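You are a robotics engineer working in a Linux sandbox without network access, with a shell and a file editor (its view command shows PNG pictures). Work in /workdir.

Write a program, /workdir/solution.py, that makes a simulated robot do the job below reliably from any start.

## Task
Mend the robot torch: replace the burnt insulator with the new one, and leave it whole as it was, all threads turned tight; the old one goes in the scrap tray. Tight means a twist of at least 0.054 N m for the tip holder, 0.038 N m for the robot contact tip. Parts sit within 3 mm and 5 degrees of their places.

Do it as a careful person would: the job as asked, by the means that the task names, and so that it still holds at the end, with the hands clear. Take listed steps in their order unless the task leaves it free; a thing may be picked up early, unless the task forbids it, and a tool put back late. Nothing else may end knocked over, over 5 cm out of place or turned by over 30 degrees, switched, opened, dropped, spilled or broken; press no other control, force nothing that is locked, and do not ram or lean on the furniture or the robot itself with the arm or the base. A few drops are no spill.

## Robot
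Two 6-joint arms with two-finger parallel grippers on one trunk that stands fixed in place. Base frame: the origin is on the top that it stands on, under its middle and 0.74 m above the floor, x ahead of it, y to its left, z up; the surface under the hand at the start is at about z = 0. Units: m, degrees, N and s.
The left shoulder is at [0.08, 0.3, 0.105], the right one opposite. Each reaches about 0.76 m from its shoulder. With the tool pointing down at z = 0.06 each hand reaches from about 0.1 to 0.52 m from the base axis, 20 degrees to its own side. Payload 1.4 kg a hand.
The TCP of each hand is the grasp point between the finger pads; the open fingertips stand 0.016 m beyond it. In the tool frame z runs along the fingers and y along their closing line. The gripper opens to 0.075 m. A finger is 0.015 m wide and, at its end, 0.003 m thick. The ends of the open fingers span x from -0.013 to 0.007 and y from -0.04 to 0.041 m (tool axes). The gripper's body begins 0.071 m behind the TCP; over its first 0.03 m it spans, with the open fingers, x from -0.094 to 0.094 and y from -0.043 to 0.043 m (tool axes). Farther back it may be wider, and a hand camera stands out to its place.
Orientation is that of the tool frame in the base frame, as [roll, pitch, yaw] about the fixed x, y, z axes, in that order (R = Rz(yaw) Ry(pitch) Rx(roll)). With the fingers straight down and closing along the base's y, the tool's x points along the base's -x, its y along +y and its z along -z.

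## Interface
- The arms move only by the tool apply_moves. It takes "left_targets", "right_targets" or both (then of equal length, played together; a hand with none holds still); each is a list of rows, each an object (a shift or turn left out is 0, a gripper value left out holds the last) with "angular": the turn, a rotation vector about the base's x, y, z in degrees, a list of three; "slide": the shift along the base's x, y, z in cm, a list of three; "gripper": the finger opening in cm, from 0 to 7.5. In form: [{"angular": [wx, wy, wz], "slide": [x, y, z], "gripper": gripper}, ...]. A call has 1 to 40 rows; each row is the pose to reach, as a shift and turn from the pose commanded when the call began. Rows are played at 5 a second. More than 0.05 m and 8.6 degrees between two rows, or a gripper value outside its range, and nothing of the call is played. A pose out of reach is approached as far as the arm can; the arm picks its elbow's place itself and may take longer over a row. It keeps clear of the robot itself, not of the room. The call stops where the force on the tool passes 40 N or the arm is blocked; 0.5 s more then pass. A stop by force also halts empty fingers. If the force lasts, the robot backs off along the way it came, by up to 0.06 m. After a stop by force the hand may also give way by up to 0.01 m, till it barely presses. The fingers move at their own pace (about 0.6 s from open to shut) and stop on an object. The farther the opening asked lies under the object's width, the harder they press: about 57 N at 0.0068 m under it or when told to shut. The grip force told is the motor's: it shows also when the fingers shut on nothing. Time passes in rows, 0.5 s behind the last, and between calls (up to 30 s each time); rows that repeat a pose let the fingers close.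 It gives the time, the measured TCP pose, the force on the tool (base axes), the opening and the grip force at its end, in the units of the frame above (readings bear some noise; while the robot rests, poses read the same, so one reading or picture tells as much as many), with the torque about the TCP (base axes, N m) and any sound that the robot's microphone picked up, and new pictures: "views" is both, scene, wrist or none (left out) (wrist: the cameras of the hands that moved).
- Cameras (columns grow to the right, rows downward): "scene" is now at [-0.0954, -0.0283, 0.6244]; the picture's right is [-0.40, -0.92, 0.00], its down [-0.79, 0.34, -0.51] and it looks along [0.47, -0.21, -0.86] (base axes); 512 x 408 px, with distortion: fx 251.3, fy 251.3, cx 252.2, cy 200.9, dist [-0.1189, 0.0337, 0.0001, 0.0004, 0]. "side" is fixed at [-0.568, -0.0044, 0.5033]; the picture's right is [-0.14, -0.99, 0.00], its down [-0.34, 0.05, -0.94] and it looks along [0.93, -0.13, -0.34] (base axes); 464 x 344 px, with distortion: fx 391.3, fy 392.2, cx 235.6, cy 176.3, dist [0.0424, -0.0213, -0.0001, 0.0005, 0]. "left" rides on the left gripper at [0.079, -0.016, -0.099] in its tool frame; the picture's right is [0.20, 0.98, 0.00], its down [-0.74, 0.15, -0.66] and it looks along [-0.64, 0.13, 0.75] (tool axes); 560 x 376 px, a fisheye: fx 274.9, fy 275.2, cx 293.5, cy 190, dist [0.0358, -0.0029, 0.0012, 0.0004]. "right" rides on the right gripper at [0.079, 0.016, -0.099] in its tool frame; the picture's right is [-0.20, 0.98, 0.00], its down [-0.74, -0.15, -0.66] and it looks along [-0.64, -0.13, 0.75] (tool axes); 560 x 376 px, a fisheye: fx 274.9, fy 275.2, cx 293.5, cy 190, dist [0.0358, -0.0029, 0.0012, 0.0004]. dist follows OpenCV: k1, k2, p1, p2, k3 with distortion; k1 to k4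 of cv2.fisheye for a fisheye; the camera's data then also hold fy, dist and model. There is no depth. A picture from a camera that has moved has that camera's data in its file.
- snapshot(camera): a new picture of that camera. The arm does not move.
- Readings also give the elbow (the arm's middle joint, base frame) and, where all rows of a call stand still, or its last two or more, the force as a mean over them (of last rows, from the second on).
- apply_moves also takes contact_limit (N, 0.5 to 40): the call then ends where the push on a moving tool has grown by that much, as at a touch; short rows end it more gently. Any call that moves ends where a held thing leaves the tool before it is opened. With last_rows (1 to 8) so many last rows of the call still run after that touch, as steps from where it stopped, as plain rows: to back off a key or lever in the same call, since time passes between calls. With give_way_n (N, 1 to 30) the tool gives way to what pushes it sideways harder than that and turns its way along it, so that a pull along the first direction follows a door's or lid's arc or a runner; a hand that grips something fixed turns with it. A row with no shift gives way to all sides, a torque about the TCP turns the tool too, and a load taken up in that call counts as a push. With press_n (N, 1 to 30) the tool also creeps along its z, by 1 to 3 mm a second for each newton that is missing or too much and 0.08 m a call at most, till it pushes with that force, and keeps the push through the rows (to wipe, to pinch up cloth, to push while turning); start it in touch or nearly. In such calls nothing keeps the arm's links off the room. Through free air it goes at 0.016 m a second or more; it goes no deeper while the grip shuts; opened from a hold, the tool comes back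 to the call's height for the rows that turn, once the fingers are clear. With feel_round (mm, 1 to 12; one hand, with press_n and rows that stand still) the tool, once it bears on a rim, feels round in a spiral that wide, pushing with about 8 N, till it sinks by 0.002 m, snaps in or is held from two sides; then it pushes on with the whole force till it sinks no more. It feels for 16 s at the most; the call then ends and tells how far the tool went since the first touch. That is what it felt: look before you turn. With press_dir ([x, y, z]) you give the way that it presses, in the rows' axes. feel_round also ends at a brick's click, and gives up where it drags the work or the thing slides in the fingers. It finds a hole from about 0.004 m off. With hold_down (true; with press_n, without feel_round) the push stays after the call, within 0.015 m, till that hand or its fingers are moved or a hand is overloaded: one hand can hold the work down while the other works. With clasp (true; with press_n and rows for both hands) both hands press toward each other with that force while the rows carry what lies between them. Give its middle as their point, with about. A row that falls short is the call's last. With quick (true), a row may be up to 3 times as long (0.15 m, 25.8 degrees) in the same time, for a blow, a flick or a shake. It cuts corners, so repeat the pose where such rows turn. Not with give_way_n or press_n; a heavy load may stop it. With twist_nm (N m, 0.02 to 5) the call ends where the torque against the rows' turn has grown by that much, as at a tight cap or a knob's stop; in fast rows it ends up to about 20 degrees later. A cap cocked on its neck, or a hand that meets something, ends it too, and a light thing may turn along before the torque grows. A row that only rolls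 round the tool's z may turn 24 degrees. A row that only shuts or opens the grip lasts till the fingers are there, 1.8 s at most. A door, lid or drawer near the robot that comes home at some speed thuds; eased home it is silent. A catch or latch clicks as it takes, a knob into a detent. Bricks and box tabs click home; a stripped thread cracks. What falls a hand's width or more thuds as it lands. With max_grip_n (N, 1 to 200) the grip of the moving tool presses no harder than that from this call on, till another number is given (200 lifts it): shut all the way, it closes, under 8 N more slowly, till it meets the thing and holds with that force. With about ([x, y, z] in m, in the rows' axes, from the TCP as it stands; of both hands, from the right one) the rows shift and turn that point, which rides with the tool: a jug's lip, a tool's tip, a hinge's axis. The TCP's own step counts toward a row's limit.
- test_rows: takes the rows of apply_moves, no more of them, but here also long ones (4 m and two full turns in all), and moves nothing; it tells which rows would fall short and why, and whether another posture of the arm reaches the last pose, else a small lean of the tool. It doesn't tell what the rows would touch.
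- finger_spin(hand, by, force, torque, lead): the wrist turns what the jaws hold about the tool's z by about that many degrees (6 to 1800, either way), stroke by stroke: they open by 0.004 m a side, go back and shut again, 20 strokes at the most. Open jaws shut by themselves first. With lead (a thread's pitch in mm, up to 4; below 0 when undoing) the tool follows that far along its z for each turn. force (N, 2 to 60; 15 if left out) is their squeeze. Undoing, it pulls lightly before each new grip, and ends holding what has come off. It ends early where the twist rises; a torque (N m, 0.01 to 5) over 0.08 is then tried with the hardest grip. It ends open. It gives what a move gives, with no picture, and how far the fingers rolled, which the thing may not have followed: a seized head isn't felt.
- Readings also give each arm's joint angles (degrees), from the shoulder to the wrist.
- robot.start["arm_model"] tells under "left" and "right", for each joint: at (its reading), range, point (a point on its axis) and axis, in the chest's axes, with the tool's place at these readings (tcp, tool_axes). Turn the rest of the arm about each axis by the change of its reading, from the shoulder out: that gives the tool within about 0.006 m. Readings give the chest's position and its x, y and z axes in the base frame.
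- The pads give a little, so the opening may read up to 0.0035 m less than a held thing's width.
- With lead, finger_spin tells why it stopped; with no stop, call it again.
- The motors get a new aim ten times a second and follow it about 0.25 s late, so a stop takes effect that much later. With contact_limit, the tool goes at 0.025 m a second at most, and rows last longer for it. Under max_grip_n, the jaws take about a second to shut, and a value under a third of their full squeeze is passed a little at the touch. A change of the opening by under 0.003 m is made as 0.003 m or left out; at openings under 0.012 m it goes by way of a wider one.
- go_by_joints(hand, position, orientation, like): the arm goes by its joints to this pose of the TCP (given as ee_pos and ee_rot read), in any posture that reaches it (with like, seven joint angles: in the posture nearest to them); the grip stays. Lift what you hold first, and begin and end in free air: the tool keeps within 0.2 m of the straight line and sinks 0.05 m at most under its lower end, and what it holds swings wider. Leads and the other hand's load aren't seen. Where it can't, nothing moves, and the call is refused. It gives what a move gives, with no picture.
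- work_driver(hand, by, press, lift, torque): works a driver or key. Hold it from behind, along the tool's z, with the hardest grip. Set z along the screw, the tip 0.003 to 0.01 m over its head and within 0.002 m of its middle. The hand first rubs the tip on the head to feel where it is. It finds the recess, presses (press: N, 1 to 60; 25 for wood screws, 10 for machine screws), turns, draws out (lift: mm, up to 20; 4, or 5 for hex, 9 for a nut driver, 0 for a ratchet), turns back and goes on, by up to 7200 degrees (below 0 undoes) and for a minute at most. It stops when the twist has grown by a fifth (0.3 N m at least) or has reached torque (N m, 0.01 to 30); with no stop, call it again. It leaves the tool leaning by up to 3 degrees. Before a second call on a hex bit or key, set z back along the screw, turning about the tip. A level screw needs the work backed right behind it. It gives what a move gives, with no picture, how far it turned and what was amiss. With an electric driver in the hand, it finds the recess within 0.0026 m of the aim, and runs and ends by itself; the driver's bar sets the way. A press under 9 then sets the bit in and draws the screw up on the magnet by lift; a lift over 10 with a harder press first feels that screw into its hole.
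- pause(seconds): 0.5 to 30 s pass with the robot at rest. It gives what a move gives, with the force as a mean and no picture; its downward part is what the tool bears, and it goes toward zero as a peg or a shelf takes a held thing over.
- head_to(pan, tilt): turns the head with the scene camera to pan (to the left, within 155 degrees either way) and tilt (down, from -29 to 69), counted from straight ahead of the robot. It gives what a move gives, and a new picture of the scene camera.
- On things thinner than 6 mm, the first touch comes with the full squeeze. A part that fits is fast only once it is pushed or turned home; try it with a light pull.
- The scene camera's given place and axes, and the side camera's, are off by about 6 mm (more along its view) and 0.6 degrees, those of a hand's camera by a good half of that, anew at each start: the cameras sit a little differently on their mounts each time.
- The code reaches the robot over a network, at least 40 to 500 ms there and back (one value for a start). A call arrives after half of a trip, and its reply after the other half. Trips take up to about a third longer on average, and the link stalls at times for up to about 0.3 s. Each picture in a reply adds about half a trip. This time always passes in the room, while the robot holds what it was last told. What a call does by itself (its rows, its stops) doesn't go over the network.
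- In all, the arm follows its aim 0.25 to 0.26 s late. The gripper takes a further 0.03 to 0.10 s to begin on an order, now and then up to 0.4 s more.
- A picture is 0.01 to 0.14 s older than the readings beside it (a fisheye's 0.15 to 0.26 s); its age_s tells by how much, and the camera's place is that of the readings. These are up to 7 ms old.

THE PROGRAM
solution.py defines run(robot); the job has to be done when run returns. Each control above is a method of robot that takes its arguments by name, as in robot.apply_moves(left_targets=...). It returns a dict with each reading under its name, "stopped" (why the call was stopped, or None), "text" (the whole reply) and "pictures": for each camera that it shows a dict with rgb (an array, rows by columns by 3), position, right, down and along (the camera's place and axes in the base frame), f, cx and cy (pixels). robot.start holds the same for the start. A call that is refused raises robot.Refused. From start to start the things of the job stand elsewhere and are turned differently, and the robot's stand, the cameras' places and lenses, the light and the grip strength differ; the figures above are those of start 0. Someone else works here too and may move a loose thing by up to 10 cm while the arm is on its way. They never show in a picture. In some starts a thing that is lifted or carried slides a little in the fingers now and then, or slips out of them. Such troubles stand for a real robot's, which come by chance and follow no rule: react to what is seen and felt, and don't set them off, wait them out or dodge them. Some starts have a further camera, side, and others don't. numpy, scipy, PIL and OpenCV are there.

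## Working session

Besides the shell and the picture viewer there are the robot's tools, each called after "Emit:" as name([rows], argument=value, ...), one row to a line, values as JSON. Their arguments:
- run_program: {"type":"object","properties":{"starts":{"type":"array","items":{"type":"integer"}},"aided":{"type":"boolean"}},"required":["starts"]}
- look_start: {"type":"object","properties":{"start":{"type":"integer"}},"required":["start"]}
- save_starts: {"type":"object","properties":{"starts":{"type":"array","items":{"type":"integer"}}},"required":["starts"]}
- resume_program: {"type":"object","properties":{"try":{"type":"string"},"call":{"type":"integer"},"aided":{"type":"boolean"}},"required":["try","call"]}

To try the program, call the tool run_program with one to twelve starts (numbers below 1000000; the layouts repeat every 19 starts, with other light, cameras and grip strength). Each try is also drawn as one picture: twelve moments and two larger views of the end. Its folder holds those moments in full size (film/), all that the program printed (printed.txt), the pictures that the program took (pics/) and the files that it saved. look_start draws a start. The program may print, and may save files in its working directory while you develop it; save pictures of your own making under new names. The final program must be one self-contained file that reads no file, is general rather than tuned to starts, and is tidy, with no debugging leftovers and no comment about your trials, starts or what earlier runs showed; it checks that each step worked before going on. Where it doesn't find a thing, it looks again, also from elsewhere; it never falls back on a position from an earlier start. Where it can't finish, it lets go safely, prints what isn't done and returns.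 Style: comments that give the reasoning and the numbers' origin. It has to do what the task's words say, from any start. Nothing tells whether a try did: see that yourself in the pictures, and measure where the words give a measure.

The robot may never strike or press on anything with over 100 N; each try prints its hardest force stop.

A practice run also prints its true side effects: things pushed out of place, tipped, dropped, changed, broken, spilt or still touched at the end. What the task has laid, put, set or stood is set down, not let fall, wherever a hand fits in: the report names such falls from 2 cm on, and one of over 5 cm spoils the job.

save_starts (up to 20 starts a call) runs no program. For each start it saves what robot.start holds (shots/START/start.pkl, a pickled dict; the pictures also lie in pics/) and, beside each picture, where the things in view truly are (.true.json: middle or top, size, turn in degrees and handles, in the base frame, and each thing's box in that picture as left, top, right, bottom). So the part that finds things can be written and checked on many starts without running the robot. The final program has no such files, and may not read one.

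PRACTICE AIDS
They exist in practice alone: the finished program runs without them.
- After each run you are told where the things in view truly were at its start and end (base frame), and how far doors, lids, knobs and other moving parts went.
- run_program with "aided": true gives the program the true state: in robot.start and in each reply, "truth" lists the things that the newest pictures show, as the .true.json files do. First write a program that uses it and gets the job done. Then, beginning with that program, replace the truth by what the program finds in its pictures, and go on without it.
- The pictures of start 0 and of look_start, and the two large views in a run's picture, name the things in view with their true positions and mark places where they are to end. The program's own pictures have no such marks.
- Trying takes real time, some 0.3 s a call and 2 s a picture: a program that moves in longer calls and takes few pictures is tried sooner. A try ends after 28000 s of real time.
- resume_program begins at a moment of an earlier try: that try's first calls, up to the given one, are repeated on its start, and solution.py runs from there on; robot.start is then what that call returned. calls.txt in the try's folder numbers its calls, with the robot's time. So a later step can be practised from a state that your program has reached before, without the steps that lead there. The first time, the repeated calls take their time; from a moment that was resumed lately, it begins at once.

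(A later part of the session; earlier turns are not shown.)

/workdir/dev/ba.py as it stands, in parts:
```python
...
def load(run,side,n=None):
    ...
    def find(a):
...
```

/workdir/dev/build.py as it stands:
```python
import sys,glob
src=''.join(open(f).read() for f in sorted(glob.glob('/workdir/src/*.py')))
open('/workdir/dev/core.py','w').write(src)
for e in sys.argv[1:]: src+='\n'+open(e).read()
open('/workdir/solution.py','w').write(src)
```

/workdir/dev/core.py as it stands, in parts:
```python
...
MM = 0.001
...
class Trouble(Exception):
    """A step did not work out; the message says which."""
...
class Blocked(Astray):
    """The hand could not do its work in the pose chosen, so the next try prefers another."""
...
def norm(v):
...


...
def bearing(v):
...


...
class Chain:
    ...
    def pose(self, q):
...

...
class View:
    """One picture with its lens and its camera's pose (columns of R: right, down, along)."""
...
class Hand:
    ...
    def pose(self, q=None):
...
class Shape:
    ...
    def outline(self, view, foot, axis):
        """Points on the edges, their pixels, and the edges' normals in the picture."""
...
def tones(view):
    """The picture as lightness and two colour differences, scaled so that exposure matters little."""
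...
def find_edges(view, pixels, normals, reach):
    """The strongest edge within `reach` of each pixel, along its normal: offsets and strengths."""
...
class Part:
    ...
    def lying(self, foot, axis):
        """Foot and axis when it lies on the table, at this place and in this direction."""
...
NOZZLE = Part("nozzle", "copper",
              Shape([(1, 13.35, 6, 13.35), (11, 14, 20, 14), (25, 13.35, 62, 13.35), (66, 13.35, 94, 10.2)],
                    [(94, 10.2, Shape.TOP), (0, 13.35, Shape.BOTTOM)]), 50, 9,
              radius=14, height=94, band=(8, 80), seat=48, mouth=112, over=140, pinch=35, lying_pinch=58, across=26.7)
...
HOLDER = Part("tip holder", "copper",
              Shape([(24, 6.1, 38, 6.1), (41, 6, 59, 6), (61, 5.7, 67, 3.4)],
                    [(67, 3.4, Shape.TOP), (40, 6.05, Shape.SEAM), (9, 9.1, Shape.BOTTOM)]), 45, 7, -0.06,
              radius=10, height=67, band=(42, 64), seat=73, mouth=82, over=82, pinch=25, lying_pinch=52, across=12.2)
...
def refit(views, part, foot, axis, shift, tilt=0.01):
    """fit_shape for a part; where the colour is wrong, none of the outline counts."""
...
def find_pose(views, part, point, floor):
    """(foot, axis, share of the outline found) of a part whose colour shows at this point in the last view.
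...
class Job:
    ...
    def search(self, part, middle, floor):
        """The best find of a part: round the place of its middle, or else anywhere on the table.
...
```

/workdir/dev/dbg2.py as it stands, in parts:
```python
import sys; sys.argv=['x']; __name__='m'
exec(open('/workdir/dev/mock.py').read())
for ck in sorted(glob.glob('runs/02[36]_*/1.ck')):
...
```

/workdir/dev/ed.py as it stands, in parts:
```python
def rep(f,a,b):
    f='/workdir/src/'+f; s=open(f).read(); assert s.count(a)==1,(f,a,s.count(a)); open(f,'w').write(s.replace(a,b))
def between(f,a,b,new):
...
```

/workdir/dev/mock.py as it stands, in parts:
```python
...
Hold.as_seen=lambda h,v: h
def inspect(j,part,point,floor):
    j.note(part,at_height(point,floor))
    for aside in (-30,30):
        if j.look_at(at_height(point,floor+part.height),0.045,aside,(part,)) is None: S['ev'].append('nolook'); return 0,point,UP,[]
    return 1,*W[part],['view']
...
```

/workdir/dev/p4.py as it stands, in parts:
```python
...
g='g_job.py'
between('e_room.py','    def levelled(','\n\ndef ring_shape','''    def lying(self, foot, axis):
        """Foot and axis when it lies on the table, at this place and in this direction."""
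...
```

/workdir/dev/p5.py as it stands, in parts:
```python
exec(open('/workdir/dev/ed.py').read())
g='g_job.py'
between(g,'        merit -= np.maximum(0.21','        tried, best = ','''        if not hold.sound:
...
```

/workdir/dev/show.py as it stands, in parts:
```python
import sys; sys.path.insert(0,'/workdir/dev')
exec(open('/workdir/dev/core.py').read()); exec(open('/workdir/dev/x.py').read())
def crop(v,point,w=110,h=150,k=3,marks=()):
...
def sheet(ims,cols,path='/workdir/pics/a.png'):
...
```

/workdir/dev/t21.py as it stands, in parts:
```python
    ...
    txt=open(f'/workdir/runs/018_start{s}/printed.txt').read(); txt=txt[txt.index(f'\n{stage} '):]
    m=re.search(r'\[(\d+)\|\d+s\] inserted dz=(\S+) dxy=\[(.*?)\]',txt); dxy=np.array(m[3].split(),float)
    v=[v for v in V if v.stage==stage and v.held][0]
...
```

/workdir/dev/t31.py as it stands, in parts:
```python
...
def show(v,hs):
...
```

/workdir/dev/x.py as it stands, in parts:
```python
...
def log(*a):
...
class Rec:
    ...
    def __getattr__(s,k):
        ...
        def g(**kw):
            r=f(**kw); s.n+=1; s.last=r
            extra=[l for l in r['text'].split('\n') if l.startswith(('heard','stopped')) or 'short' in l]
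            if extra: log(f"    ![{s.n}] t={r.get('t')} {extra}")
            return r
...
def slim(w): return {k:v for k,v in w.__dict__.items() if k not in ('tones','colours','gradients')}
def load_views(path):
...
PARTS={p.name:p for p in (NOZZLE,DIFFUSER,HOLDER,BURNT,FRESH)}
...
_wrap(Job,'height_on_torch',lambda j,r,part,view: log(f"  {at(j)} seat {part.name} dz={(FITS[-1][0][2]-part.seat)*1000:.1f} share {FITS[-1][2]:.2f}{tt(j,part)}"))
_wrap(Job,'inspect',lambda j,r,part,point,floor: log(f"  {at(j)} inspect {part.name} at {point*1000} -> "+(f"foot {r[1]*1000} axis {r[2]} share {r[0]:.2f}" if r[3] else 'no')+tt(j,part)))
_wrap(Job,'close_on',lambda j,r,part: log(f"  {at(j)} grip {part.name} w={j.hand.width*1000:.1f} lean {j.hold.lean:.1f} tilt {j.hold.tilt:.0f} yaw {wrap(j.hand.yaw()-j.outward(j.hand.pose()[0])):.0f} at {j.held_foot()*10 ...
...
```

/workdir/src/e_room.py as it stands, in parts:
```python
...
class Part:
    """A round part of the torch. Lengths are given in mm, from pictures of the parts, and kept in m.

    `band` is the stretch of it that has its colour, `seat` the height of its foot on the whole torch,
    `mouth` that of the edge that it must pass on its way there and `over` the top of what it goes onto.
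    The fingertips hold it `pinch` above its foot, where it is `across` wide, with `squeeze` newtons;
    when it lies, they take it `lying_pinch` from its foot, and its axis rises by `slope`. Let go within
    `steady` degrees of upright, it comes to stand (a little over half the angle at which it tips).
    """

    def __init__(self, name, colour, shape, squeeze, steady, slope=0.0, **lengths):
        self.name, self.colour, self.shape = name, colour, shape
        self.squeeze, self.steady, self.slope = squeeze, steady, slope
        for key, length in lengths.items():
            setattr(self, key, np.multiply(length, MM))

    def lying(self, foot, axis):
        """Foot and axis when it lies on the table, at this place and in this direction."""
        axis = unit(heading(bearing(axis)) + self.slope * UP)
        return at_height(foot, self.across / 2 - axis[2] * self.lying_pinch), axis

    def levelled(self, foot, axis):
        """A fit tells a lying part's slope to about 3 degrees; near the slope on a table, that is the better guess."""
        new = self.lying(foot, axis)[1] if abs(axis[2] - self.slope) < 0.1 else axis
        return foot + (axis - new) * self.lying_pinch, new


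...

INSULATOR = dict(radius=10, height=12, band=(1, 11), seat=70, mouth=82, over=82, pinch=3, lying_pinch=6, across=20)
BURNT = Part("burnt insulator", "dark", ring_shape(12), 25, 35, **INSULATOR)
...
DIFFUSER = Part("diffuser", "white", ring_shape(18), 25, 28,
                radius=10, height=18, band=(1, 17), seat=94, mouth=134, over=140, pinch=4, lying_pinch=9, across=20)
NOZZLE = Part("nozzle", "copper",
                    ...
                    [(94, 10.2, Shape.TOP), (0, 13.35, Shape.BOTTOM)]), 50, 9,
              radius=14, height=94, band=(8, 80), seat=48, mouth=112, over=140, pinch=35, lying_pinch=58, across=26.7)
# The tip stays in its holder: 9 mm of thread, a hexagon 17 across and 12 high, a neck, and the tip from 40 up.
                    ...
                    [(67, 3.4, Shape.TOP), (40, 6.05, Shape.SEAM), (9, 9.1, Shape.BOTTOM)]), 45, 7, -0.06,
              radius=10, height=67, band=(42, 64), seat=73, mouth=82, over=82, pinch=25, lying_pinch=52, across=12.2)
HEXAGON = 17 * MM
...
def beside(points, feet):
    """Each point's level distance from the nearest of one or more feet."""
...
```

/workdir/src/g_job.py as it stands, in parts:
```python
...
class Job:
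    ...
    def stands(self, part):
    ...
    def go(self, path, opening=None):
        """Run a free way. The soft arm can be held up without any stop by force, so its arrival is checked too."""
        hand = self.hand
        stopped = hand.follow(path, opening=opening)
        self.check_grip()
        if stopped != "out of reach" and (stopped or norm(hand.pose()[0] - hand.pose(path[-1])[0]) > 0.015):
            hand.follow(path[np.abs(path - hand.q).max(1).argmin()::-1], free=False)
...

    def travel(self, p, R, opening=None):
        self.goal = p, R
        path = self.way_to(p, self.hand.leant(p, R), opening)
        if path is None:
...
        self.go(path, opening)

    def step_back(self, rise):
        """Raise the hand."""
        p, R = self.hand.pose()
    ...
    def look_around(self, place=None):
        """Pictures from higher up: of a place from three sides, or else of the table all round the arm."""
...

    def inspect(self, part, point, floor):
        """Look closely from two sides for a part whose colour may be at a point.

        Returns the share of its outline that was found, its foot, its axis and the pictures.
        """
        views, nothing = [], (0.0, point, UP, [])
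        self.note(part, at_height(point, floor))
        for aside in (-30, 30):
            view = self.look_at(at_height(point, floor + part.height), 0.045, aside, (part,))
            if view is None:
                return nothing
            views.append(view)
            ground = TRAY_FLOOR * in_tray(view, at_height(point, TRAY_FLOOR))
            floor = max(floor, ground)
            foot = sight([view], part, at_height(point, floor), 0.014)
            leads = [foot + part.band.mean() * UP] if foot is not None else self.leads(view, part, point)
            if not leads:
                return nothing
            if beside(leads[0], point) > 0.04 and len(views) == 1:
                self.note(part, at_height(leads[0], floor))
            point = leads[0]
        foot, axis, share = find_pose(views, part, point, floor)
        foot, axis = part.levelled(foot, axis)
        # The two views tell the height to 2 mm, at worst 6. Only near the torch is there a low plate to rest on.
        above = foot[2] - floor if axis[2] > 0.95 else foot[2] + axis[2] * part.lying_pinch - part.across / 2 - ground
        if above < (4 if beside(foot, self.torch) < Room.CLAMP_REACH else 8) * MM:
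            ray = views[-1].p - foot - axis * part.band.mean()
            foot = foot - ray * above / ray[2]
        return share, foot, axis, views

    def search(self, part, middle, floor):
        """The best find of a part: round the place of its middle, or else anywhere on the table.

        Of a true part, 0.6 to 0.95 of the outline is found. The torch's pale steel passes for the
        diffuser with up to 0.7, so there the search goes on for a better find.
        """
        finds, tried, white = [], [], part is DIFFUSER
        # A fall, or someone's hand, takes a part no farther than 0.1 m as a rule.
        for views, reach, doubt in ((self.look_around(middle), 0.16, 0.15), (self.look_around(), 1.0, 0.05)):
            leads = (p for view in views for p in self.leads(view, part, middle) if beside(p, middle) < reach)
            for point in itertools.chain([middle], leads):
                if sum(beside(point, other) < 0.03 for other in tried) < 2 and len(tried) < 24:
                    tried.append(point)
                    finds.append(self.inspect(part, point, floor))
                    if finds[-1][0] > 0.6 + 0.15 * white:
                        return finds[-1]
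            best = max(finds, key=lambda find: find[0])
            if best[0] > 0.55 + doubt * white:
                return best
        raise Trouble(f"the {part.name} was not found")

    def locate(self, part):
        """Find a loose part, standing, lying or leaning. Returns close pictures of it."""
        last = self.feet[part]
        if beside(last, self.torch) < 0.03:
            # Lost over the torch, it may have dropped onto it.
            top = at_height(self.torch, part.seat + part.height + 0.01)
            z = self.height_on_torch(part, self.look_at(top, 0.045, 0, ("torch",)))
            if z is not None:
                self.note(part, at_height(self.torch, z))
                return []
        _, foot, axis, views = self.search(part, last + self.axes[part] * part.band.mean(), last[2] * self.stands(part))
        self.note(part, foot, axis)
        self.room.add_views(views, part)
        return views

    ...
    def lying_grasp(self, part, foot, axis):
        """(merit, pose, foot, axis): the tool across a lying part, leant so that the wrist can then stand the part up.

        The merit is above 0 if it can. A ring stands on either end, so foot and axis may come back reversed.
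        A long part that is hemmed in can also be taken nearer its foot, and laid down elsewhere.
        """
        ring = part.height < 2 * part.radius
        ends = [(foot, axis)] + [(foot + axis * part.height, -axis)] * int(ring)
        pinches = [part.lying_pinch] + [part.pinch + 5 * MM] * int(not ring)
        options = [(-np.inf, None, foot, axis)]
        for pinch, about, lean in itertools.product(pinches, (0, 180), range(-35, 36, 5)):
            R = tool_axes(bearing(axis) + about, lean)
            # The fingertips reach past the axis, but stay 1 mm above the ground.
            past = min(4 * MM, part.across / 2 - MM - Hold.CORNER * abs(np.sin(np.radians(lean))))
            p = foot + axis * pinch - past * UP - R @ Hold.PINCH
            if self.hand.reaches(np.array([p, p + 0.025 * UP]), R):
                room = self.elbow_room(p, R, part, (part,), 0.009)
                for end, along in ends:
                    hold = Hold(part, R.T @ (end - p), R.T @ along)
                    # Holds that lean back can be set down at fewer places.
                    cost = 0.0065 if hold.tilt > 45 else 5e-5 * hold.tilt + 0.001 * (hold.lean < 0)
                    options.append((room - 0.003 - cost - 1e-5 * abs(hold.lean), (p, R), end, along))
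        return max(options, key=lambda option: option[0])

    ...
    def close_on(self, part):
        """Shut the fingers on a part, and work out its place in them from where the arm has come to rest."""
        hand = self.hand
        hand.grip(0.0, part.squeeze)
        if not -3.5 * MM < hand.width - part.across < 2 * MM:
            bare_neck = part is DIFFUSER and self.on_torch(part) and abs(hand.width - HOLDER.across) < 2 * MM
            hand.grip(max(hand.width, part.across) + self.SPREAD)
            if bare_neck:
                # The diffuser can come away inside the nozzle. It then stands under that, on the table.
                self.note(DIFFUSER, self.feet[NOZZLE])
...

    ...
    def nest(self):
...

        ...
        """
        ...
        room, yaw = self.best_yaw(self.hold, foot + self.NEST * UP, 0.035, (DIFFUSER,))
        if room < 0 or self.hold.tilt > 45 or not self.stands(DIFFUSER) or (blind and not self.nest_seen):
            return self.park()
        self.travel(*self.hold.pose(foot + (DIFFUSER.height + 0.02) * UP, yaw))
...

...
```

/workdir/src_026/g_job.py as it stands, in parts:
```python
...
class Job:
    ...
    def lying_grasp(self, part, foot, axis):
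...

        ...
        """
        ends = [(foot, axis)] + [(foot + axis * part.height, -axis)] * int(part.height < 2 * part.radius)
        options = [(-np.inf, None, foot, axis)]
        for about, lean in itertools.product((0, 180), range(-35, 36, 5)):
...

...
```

```bash
cd /workdir && cat > dev/v1.py <<'EOF'
exec(open('/workdir/dev/show.py').read())
vs={v.n:v for v in load_views('runs/027_start9/all.views')}; ims=[]
print([n for n in vs if n>444])
for ns,pt in (((490,492),[181.35,78.71,10.86]),((448,450),[232.03,-113.35,5.69])):
    V=[vs[n] for n in ns]; foot,axis,share=find_pose(V,HOLDER,np.array(pt)*MM,0.0); print(foot*1000,axis,share)
    for v in V:
        pts,px,nm=HOLDER.shape.outline(v,foot,axis); off,st=find_edges(v,px,nm,1.5); ok=(st>0.02)&(np.abs(off)<1)
        print(v.n,ok.mean(),refit([v],HOLDER,foot,axis,(3,3,3),3)[2])
        ims.append(crop(v,foot+axis*0.033,90,90,5,[(px[ok],(0,255,0)),(px[~ok],(0,0,255))]))
sheet(ims,4)
EOF
python3 dev/v1.py
```

```text
[446, 448, 450, 452, 454, 456, 464, 466, 468, 471, 473, 479, 481, 483, 488, 490, 492, 495, 497, 501, 504, 508, 511, 514]
[232.38  61.14  10.52] [-0.92  0.38 -0.03] 0.4088050314465409
490 0.38961038961038963 0.45121951219512196
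492 0.4805194805194805 0.5121951219512195
[187.69 -82.42  11.25] [ 0.82 -0.57 -0.09] 0.6226415094339622
448 0.6493506493506493 0.6097560975609756
450 0.6363636363636364 0.6097560975609756
```

View /workdir/pics/a.png

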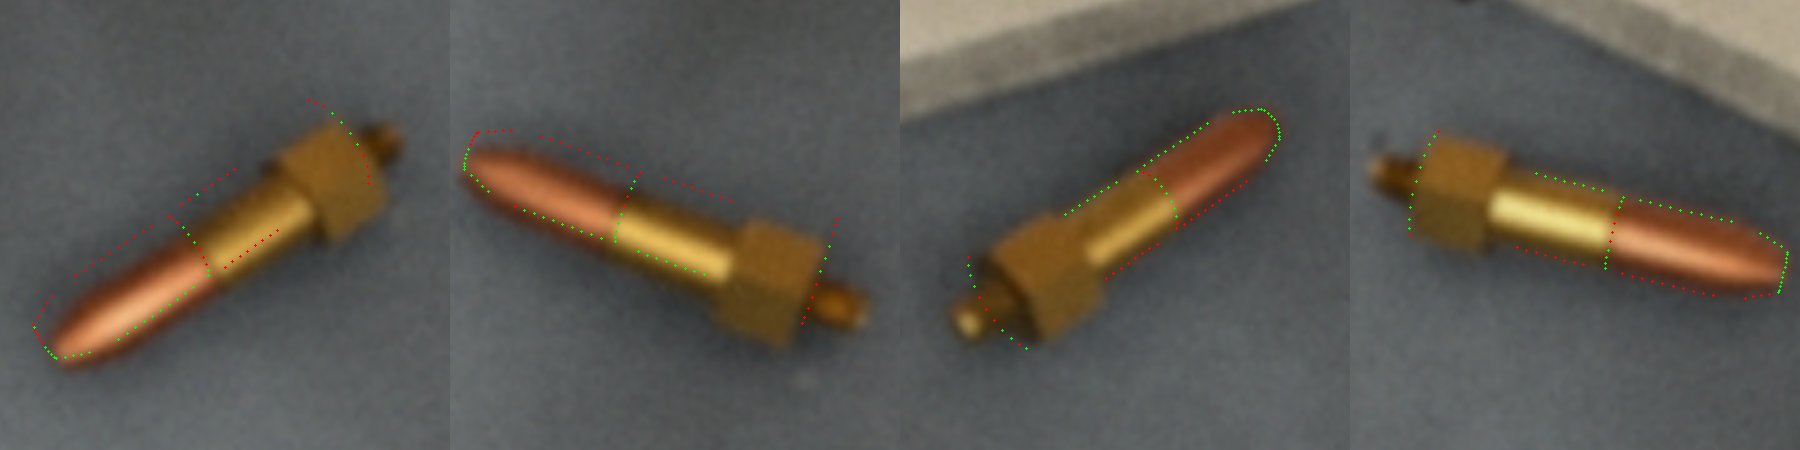

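```bash
cd /workdir && cat > dev/v2.py <<'EOF'
exec(open('/workdir/dev/show.py').read())
import glob,re
cases=[]
for d in sorted(glob.glob('runs/027_*')+glob.glob('runs/026_*')):
    L=[l for l in open(d+'/log.txt') if re.search(r'inspect (tip holder|nozzle).*foot.*\*.* t(8|9)\d',l)]
    if not L: continue
    vs=load_views(d+'/all.views'); idx={v.n:k for k,v in enumerate(vs)}
    for l in L[:4]:
        n=int(re.search(r'\[(\d+)\|',l)[1]); part=HOLDER if 'holder' in l else NOZZLE
        a=[np.array(x.replace(',',' ').split(),float) for x in re.findall(r'\[([-\d\., ]+)\]',l)]
        cases.append((d[5:],n,part.name,[slim(vs[idx[n]-1]),slim(vs[idx[n]])],a[1]*MM+a[2]*part.band.mean(),a[3],float(re.search(r' y(-?[\d\.]+)',l)[1])))
pickle.dump(cases,open('/tmp/lying.pkl','wb')); print(len(cases))
EOF
python3 dev/v2.py; cat > dev/v3.py <<'EOF'
exec(open('/workdir/dev/show.py').read())
cases=pickle.load(open('/tmp/lying.pkl','rb')); k0=int(sys.argv[1])
for d,n,name,ds,pt,tr,yaw in cases[k0::2]:
    part=PARTS[name]; out=[]
    for w in ((1,1,1),(0.3,1.5,1.5),(0.0,2,2)):
        V=[]
        for dd in ds:
            v=View.__new__(View); v.__dict__.update(dd); v.tones=(tones(v)*np.float32(w)); V.append(v)
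        foot,axis,share=find_pose(V,part,pt,0.0); mid=foot+axis*(0.025 if part is HOLDER else 0.047)
        out.append(f"s={share:.2f} h={(foot[2]+axis[2]*part.lying_pinch)*1000:4.1f} el={axis[2]:5.2f} b={bearing(axis):4.0f} lat={np.cross(axis,mid-tr)[2]*1000:5.1f}")
    print(f"{d:12s}{n:4d} {name[:3]}",' | '.join(out))
EOF
(timeout 560 python3 dev/v3.py 0 > /tmp/a0.txt & timeout 560 python3 dev/v3.py 1 > /tmp/a1.txt; wait; sort /tmp/a0.txt /tmp/a1.txt)
```

```text
45
026_start1    42 noz s=0.98 h=12.3 el=-0.01 b=  14 lat=  0.5 | s=0.97 h=12.4 el=-0.01 b=  14 lat=  0.5 | s=0.97 h=12.3 el=-0.01 b=  14 lat=  0.5
026_start1    62 noz s=0.93 h=12.7 el= 0.00 b= 102 lat= -0.4 | s=0.91 h=11.9 el=-0.01 b= 102 lat= -0.7 | s=0.90 h=11.7 el=-0.01 b= 102 lat= -0.7
026_start1   279 tip s=0.81 h= 5.3 el=-0.05 b=  49 lat=  0.7 | s=0.67 h= 3.8 el=-0.09 b=  47 lat=  0.9 | s=0.67 h= 3.6 el=-0.10 b=  47 lat=  0.9
026_start1   303 tip s=0.60 h= 7.9 el=-0.01 b=-140 lat= -2.5 | s=0.65 h= 7.2 el=-0.03 b=-140 lat= -2.1 | s=0.65 h= 7.0 el=-0.03 b=-140 lat= -2.0
026_start11   40 noz s=0.98 h=14.3 el= 0.01 b=-136 lat= -3.0 | s=0.96 h=14.1 el= 0.01 b=-136 lat= -3.0 | s=0.94 h=14.0 el= 0.00 b=-136 lat= -3.0
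026_start11   49 noz s=0.96 h=15.4 el= 0.02 b=-136 lat= -2.9 | s=0.94 h=15.2 el= 0.02 b=-136 lat= -2.8 | s=0.95 h=15.2 el= 0.02 b=-136 lat= -2.8
026_start11   60 noz s=0.97 h=14.5 el=-0.04 b= -87 lat= -6.7 | s=0.96 h=14.7 el=-0.06 b= -86 lat= -6.9 | s=0.96 h=14.7 el=-0.06 b= -86 lat= -6.9
026_start15   44 noz s=0.92 h=15.7 el=-0.01 b=  21 lat= -1.9 | s=0.97 h=15.7 el=-0.01 b=  21 lat= -2.0 | s=0.97 h=15.8 el=-0.01 b=  21 lat= -2.0
026_start15   67 noz s=0.93 h=14.3 el= 0.01 b= -73 lat= 11.2 | s=0.93 h=13.9 el= 0.00 b= -73 lat= 11.3 | s=0.92 h=13.9 el= 0.00 b= -73 lat= 11.3
026_start2    41 noz s=0.91 h=13.1 el=-0.00 b= -11 lat=  4.5 | s=0.95 h=12.5 el=-0.01 b= -11 lat=  4.6 | s=0.95 h=12.4 el=-0.01 b= -11 lat=  4.6
026_start2    55 noz s=0.88 h=15.8 el=-0.02 b= -21 lat=  0.7 | s=0.83 h=15.2 el=-0.02 b= -21 lat=  0.8 | s=0.83 h=15.3 el=-0.02 b= -21 lat=  0.7
026_start2    75 noz s=0.95 h=13.2 el=-0.02 b= -69 lat= -4.5 | s=0.94 h=12.8 el=-0.02 b= -69 lat= -4.4 | s=0.94 h=12.7 el=-0.02 b= -69 lat= -4.3
026_start3   192 tip s=0.77 h= 9.1 el=-0.01 b=-146 lat=  7.5 | s=0.80 h= 8.8 el= 0.00 b=-145 lat=  7.3 | s=0.81 h= 8.7 el= 0.00 b=-145 lat=  7.3
026_start3   212 tip s=0.72 h= 8.8 el=-0.04 b= -46 lat=-11.3 | s=0.73 h= 8.0 el=-0.07 b= -46 lat=-11.1 | s=0.72 h= 7.8 el=-0.06 b= -46 lat=-10.8
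026_start3   236 tip s=0.77 h= 9.5 el=-0.04 b= 103 lat=  6.6 | s=0.79 h= 8.9 el=-0.06 b= 104 lat=  6.4 | s=0.81 h= 8.9 el=-0.09 b= 103 lat=  6.8
026_start3   252 tip s=0.84 h= 9.3 el=-0.02 b= 104 lat=  6.2 | s=0.74 h= 7.7 el=-0.10 b= 103 lat=  6.4 | s=0.72 h= 7.5 el=-0.12 b= 103 lat=  6.3
026_start5   112 tip s=0.76 h= 9.0 el=-0.03 b= 132 lat=  5.7 | s=0.66 h= 8.3 el=-0.07 b= 133 lat=  5.4 | s=0.67 h= 8.3 el=-0.08 b= 133 lat=  5.5
026_start5   116 tip s=0.83 h= 7.5 el=-0.04 b= 132 lat=  4.9 | s=0.72 h= 7.0 el=-0.06 b= 133 lat=  4.6 | s=0.71 h= 7.9 el=-0.03 b= 131 lat=  5.1
026_start5   142 tip s=0.67 h= 7.9 el=-0.04 b=-145 lat=  0.9 | s=0.56 h= 7.8 el=-0.04 b=-146 lat=  1.1 | s=0.56 h= 7.8 el=-0.04 b=-146 lat=  1.5
026_start5   164 tip s=0.72 h= 8.3 el=-0.01 b=-151 lat=  1.8 | s=0.53 h= 8.6 el=-0.00 b=-150 lat=  1.1 | s=0.52 h= 8.3 el=-0.02 b=-151 lat=  1.7
026_start6   186 tip s=0.84 h= 4.2 el=-0.08 b=  34 lat= -4.1 | s=0.82 h= 4.5 el=-0.09 b=  34 lat= -4.2 | s=0.78 h= 4.2 el=-0.09 b=  34 lat= -4.2
026_start6   194 tip s=0.74 h= 6.1 el=-0.08 b=  34 lat= -4.3 | s=0.71 h= 6.1 el=-0.09 b=  33 lat= -4.1 | s=0.68 h= 5.1 el=-0.08 b=  34 lat= -4.8
026_start6   202 tip s=0.81 h= 6.5 el=-0.08 b=  34 lat= -3.6 | s=0.79 h= 6.6 el=-0.09 b=  34 lat= -3.4 | s=0.79 h= 6.5 el=-0.09 b=  34 lat= -3.4
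026_start6   210 tip s=0.79 h= 6.7 el=-0.08 b=  34 lat= -3.6 | s=0.79 h= 7.1 el=-0.09 b=  34 lat= -3.1 | s=0.78 h= 7.0 el=-0.10 b=  33 lat= -3.1
026_start7   126 tip s=0.76 h= 9.4 el=-0.11 b=  43 lat= -7.2 | s=0.79 h= 9.2 el=-0.13 b=  43 lat= -7.1 | s=0.78 h= 9.2 el=-0.13 b=  43 lat= -7.2
026_start7   147 tip s=0.78 h= 6.7 el=-0.02 b= 142 lat=  4.3 | s=0.64 h= 5.1 el=-0.09 b= 139 lat=  4.8 | s=0.63 h= 4.9 el=-0.10 b= 140 lat=  4.5
026_start7   172 tip s=0.80 h= 8.2 el=-0.09 b=   4 lat= -7.9 | s=0.82 h= 7.9 el=-0.10 b=   4 lat= -7.7 | s=0.83 h= 7.9 el=-0.10 b=   4 lat= -7.7
026_start7   192 tip s=0.84 h= 9.0 el=-0.10 b=  92 lat= -0.2 | s=0.78 h= 8.4 el=-0.10 b=  92 lat= -0.5 | s=0.77 h= 8.4 el=-0.11 b=  91 lat= -0.4
027_start0   108 tip s=0.86 h= 5.1 el=-0.08 b=  41 lat= -4.9 | s=0.84 h= 5.0 el=-0.08 b=  41 lat= -4.9 | s=0.84 h= 5.0 el=-0.08 b=  41 lat= -4.9
027_start0   133 tip s=0.81 h= 6.8 el=-0.02 b= 115 lat= -0.1 | s=0.77 h= 5.7 el=-0.09 b= 113 lat=  0.4 | s=0.79 h= 5.7 el=-0.08 b= 113 lat=  0.3
027_start12  206 tip s=0.65 h=10.7 el= 0.08 b= 178 lat= -5.8 | s=0.64 h=10.5 el= 0.07 b= 178 lat= -5.9 | s=0.65 h=10.6 el= 0.07 b= 178 lat= -5.9
027_start12  219 tip s=0.65 h=11.8 el= 0.17 b= 178 lat= -5.9 | s=0.62 h=10.5 el= 0.06 b= 177 lat= -5.7 | s=0.60 h=10.5 el= 0.06 b= 177 lat= -5.7
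027_start12  224 tip s=0.60 h=11.2 el= 0.12 b= 180 lat= -6.9 | s=0.58 h=11.4 el= 0.11 b= 179 lat= -6.4 | s=0.59 h=11.2 el= 0.08 b= 178 lat= -6.0
027_start12  241 tip s=0.62 h=11.6 el= 0.12 b= 179 lat= -5.2 | s=0.66 h=12.2 el= 0.15 b= 178 lat= -4.5 | s=0.68 h=12.0 el= 0.09 b= 179 lat= -5.2
027_start15  138 tip s=0.77 h= 7.5 el=-0.05 b=  99 lat=-11.3 | s=0.66 h= 7.2 el=-0.06 b= 100 lat=-11.4 | s=0.64 h= 7.8 el=-0.05 b= 100 lat=-11.7
027_start17  194 tip s=0.56 h= 5.1 el=-0.02 b= 155 lat=  0.7 | s=0.75 h= 4.6 el=-0.06 b= 155 lat=  0.6 | s=0.79 h= 5.0 el=-0.03 b= 154 lat=  0.9
027_start17  200 tip s=0.54 h= 9.4 el= 0.04 b= 156 lat=  0.9 | s=0.64 h= 9.8 el= 0.06 b= 155 lat=  1.5 | s=0.64 h= 9.8 el= 0.05 b= 154 lat=  1.7
027_start17  205 tip s=0.54 h= 4.9 el=-0.03 b= 155 lat=  0.5 | s=0.77 h= 6.2 el=-0.00 b= 155 lat=  0.7 | s=0.78 h= 6.2 el=-0.01 b= 155 lat=  0.7
027_start17  234 tip s=0.92 h= 6.3 el=-0.03 b=-101 lat= -1.5 | s=0.79 h= 5.8 el=-0.06 b=-100 lat= -1.8 | s=0.78 h= 5.8 el=-0.06 b=-100 lat= -1.8
027_start8   110 tip s=0.88 h= 7.0 el=-0.07 b= -58 lat= -6.1 | s=0.86 h= 6.2 el=-0.08 b= -58 lat= -5.7 | s=0.86 h= 6.4 el=-0.09 b= -58 lat= -6.1
027_start8   134 tip s=0.74 h= 6.1 el=-0.03 b=-120 lat=  0.5 | s=0.75 h= 5.8 el=-0.05 b=-119 lat=  0.2 | s=0.75 h= 5.5 el=-0.05 b=-119 lat=  0.3
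027_start9   111 tip s=0.58 h= 9.5 el= 0.00 b=-109 lat=  0.7 | s=0.56 h= 8.2 el=-0.05 b=-106 lat=  0.6 | s=0.56 h= 8.4 el=-0.05 b=-112 lat=  1.6
027_start9   117 tip s=0.56 h= 9.0 el=-0.01 b=-110 lat=  1.6 | s=0.60 h= 6.2 el=-0.10 b=-108 lat=  1.7 | s=0.62 h= 6.3 el=-0.10 b=-108 lat=  1.6
027_start9   122 tip s=0.62 h= 8.9 el= 0.01 b=-110 lat=  1.6 | s=0.62 h= 7.6 el=-0.04 b=-111 lat=  2.1 | s=0.63 h= 5.9 el=-0.09 b=-108 lat=  1.9
027_start9   151 tip s=0.60 h= 6.9 el=-0.12 b=-147 lat= -3.1 | s=0.57 h=12.4 el= 0.08 b=-144 lat= -3.4 | s=0.57 h=12.3 el= 0.07 b=-144 lat= -3.5
```

```bash
cd /workdir && cat > dev/p6.py <<'EOF'
exec(open('/workdir/dev/ed.py').read())
g='g_job.py'
rep(g,'''            raise Blocked("there is no clear way for the hand")
        self.go(path, opening)
''','''            raise Blocked("there is no clear way for the hand")
        # The robot keeps its arm off its own body, which the plan doesn't know of.
        if self.go(path, opening) and norm(self.hand.pose()[0] - p) > 5 * MM:
            raise Blocked("the arm fell short of its pose")
''')
rep(g,'''            raise Blocked("the hand was held up on its way")
''','''            raise Blocked("the hand was held up on its way")
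        return stopped
''')
between(g,'        ring = part.height < 2','        options = [(-np.inf, None','''        ends = [(foot, axis)] + [(foot + axis * part.height, -axis)] * int(part.height < 2 * part.radius)
''')
rep(g,'itertools.product(pinches, (0, 180)','itertools.product(part.lying_pinches, (0, 180)')
rep(g,'''                    # Holds that lean back can be set down at fewer places.
                    cost = 0.0065 if hold.tilt > 45 else''','''                    # Holds that lean back can be set down at fewer places; those that lean far back, hardly anywhere.
                    cost = 0.0065 if hold.tilt > 45 or hold.lean < -40 else''')
rep('e_room.py','''when it lies, they take it `lying_pinch` from its foot, and its axis rises by `slope`. Let go within
    `steady` degrees''','''when it lies, they take it at one of `lying_pinches`, and its axis rises by `slope`. Let go within
    `steady` degrees''')
rep('e_room.py','''            setattr(self, key, np.multiply(length, MM))
''','''            setattr(self, key, np.multiply(length, MM))
        self.waist = self.lying_pinches[0]  # the point of its axis that lies half its width above the table
''')
for f in ('e_room.py',g):
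    s=open('/workdir/src/'+f).read()
    s=s.replace('lying_pinch=6,','lying_pinches=[6],').replace('lying_pinch=9,','lying_pinches=[9],').replace('lying_pinch=58,','lying_pinches=[58, 38],').replace('lying_pinch=52,','lying_pinches=[52, 15],')
    import re; s=re.sub(r'\.lying_pinch\b','.waist',s); open('/workdir/src/'+f,'w').write(s)
rep(g,'''        if not -3.5 * MM < hand.width - part.across < 2 * MM:
''','''        widest = HEXAGON if part is HOLDER and not self.stands(part) else part.across
        if not part.across - 3.5 * MM < hand.width < widest + 2 * MM:
''')
rep(g,'def inspect(self, part, point, floor):','def inspect(self, part, point, floor, sides=(-30, 30)):')
rep(g,'for aside in (-30, 30):','for aside in sides:')
between(g,'    def search(self','    def locate','''    def search(self, part, middle, floor):
        """The best find of a part: round the place of its middle, or else anywhere on the table.

        Of a true part, 0.6 to 0.95 of the outline is found, and down to 0.45 where it glints or is partly hidden.
        The torch's pale steel passes for the diffuser with up to 0.7, so that needs a better find.
        """
        finds, tried, doubt = [], [], 0.15 * (part is DIFFUSER)
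        sides = [(-30, 30), (-75, -15), (75, 15)]  # for the first, second and third look at one place
        # A fall, or someone's hand, takes a part no farther than 0.1 m as a rule.
        for views, reach, bar in ((self.look_around(middle), 0.16, 0.53), (self.look_around(), 1.0, 0.45)):
            leads = (p for view in views for p in self.leads(view, part, middle) if beside(p, middle) < reach)
            for point in itertools.chain([middle], leads):
                before = sum(beside(point, other) < 0.03 for other in tried)
                if before < len(sides) and len(tried) < 30:
                    tried.append(point)
                    finds.append(self.inspect(part, point, floor, sides[before]))
                    if finds[-1][0] > 0.6 + doubt:
                        return finds[-1]
            best = max(finds, key=lambda find: find[0])
            if best[0] > bar + doubt:
                return best
        raise Trouble(f"the {part.name} was not found")

''')
rep(g,'''        if room < 0 or self.hold.tilt > 45 or not self.stands(DIFFUSER) or (blind and not self.nest_seen):
''','''        at_hand = self.stands(DIFFUSER) and (self.nest_seen or not blind)
        if room < 0 or self.hold.tilt > 45 or not at_hand or sum(beside(p, foot) < 0.025 for p, _ in self.failed) > 2:
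''')
s=open('/workdir/dev/mock.py').read()
s=s.replace("def inspect(j,part,point,floor):","def inspect(j,part,point,floor,sides=(-30,30)):").replace("for aside in (-30,30):","for aside in sides:")
open('/workdir/dev/mock.py','w').write(s)
s=open('/workdir/dev/x.py').read()
s=s.replace("lambda j,r,part,point,floor:","lambda j,r,part,point,floor,*a:").replace("or 'short' in l]","or 'short' in l]; extra=[e[-70:] for e in extra]")
open('/workdir/dev/x.py','w').write(s)
EOF
python3 dev/p6.py && python3 dev/build.py dev/x.py dev/drop.py && grep -n "waist\|lying_pinch" src/*.py | cut -c1-170 && (timeout 550 python3 dev/mock.py 3,1 60 > /tmp/m3.txt 2>&1 & timeout 550 python3 dev/mock.py 6,9 60 > /tmp/m6.txt 2>&1; wait; cat /tmp/m3.txt /tmp/m6.txt | cut -c1-250)
```

```text
src/e_room.py:11:    when it lies, they take it at one of `lying_pinches`, and its axis rises by `slope`. Let go within
src/e_room.py:20:        self.waist = self.lying_pinches[0]  # the point of its axis that lies half its width above the table
src/e_room.py:25:        return at_height(foot, self.across / 2 - axis[2] * self.waist), axis
src/e_room.py:30:        return foot + (axis - new) * self.waist, new
src/e_room.py:37:INSULATOR = dict(radius=10, height=12, band=(1, 11), seat=70, mouth=82, over=82, pinch=3, lying_pinches=[6], across=20)
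src/e_room.py:41:                radius=10, height=18, band=(1, 17), seat=94, mouth=134, over=140, pinch=4, lying_pinches=[9], across=20)
src/e_room.py:45:              radius=14, height=94, band=(8, 80), seat=48, mouth=112, over=140, pinch=35, lying_pinches=[58, 38], across=26.7)
src/e_room.py:51:              radius=10, height=67, band=(42, 64), seat=73, mouth=82, over=82, pinch=25, lying_pinches=[52, 15], across=12.2)
src/g_job.py:269:        above = foot[2] - floor if axis[2] > 0.95 else foot[2] + axis[2] * part.waist - part.across / 2 - ground
src/g_job.py:386:        for pinch, about, lean in itertools.product(part.lying_pinches, (0, 180), range(-35, 36, 5)):
3 {'ok': 60, 'nested': 49} picks Counter({2: 44, 1: 10, 3: 6}) 105s
1 {'ok': 60, 'nested': 0} picks Counter({2: 35, 1: 25}) 40s
6 {'ok': 60, 'nested': 46} picks Counter({3: 49, 2: 9, 4: 2}) 151s
9 {'ok': 60, 'nested': 0} picks Counter({3: 34, 2: 26}) 76s
```

```bash
cd /workdir && python3 dev/build.py dev/x.py && python3 -c "
print([19*(1000+37*i)+l for i,l in enumerate([2,5,10,11,14,16,18,0,1,3,13,17])])"
```

```text
[19002, 19708, 20416, 21120, 21826, 22531, 23236, 23921, 24625, 25330, 26043, 26750]
```

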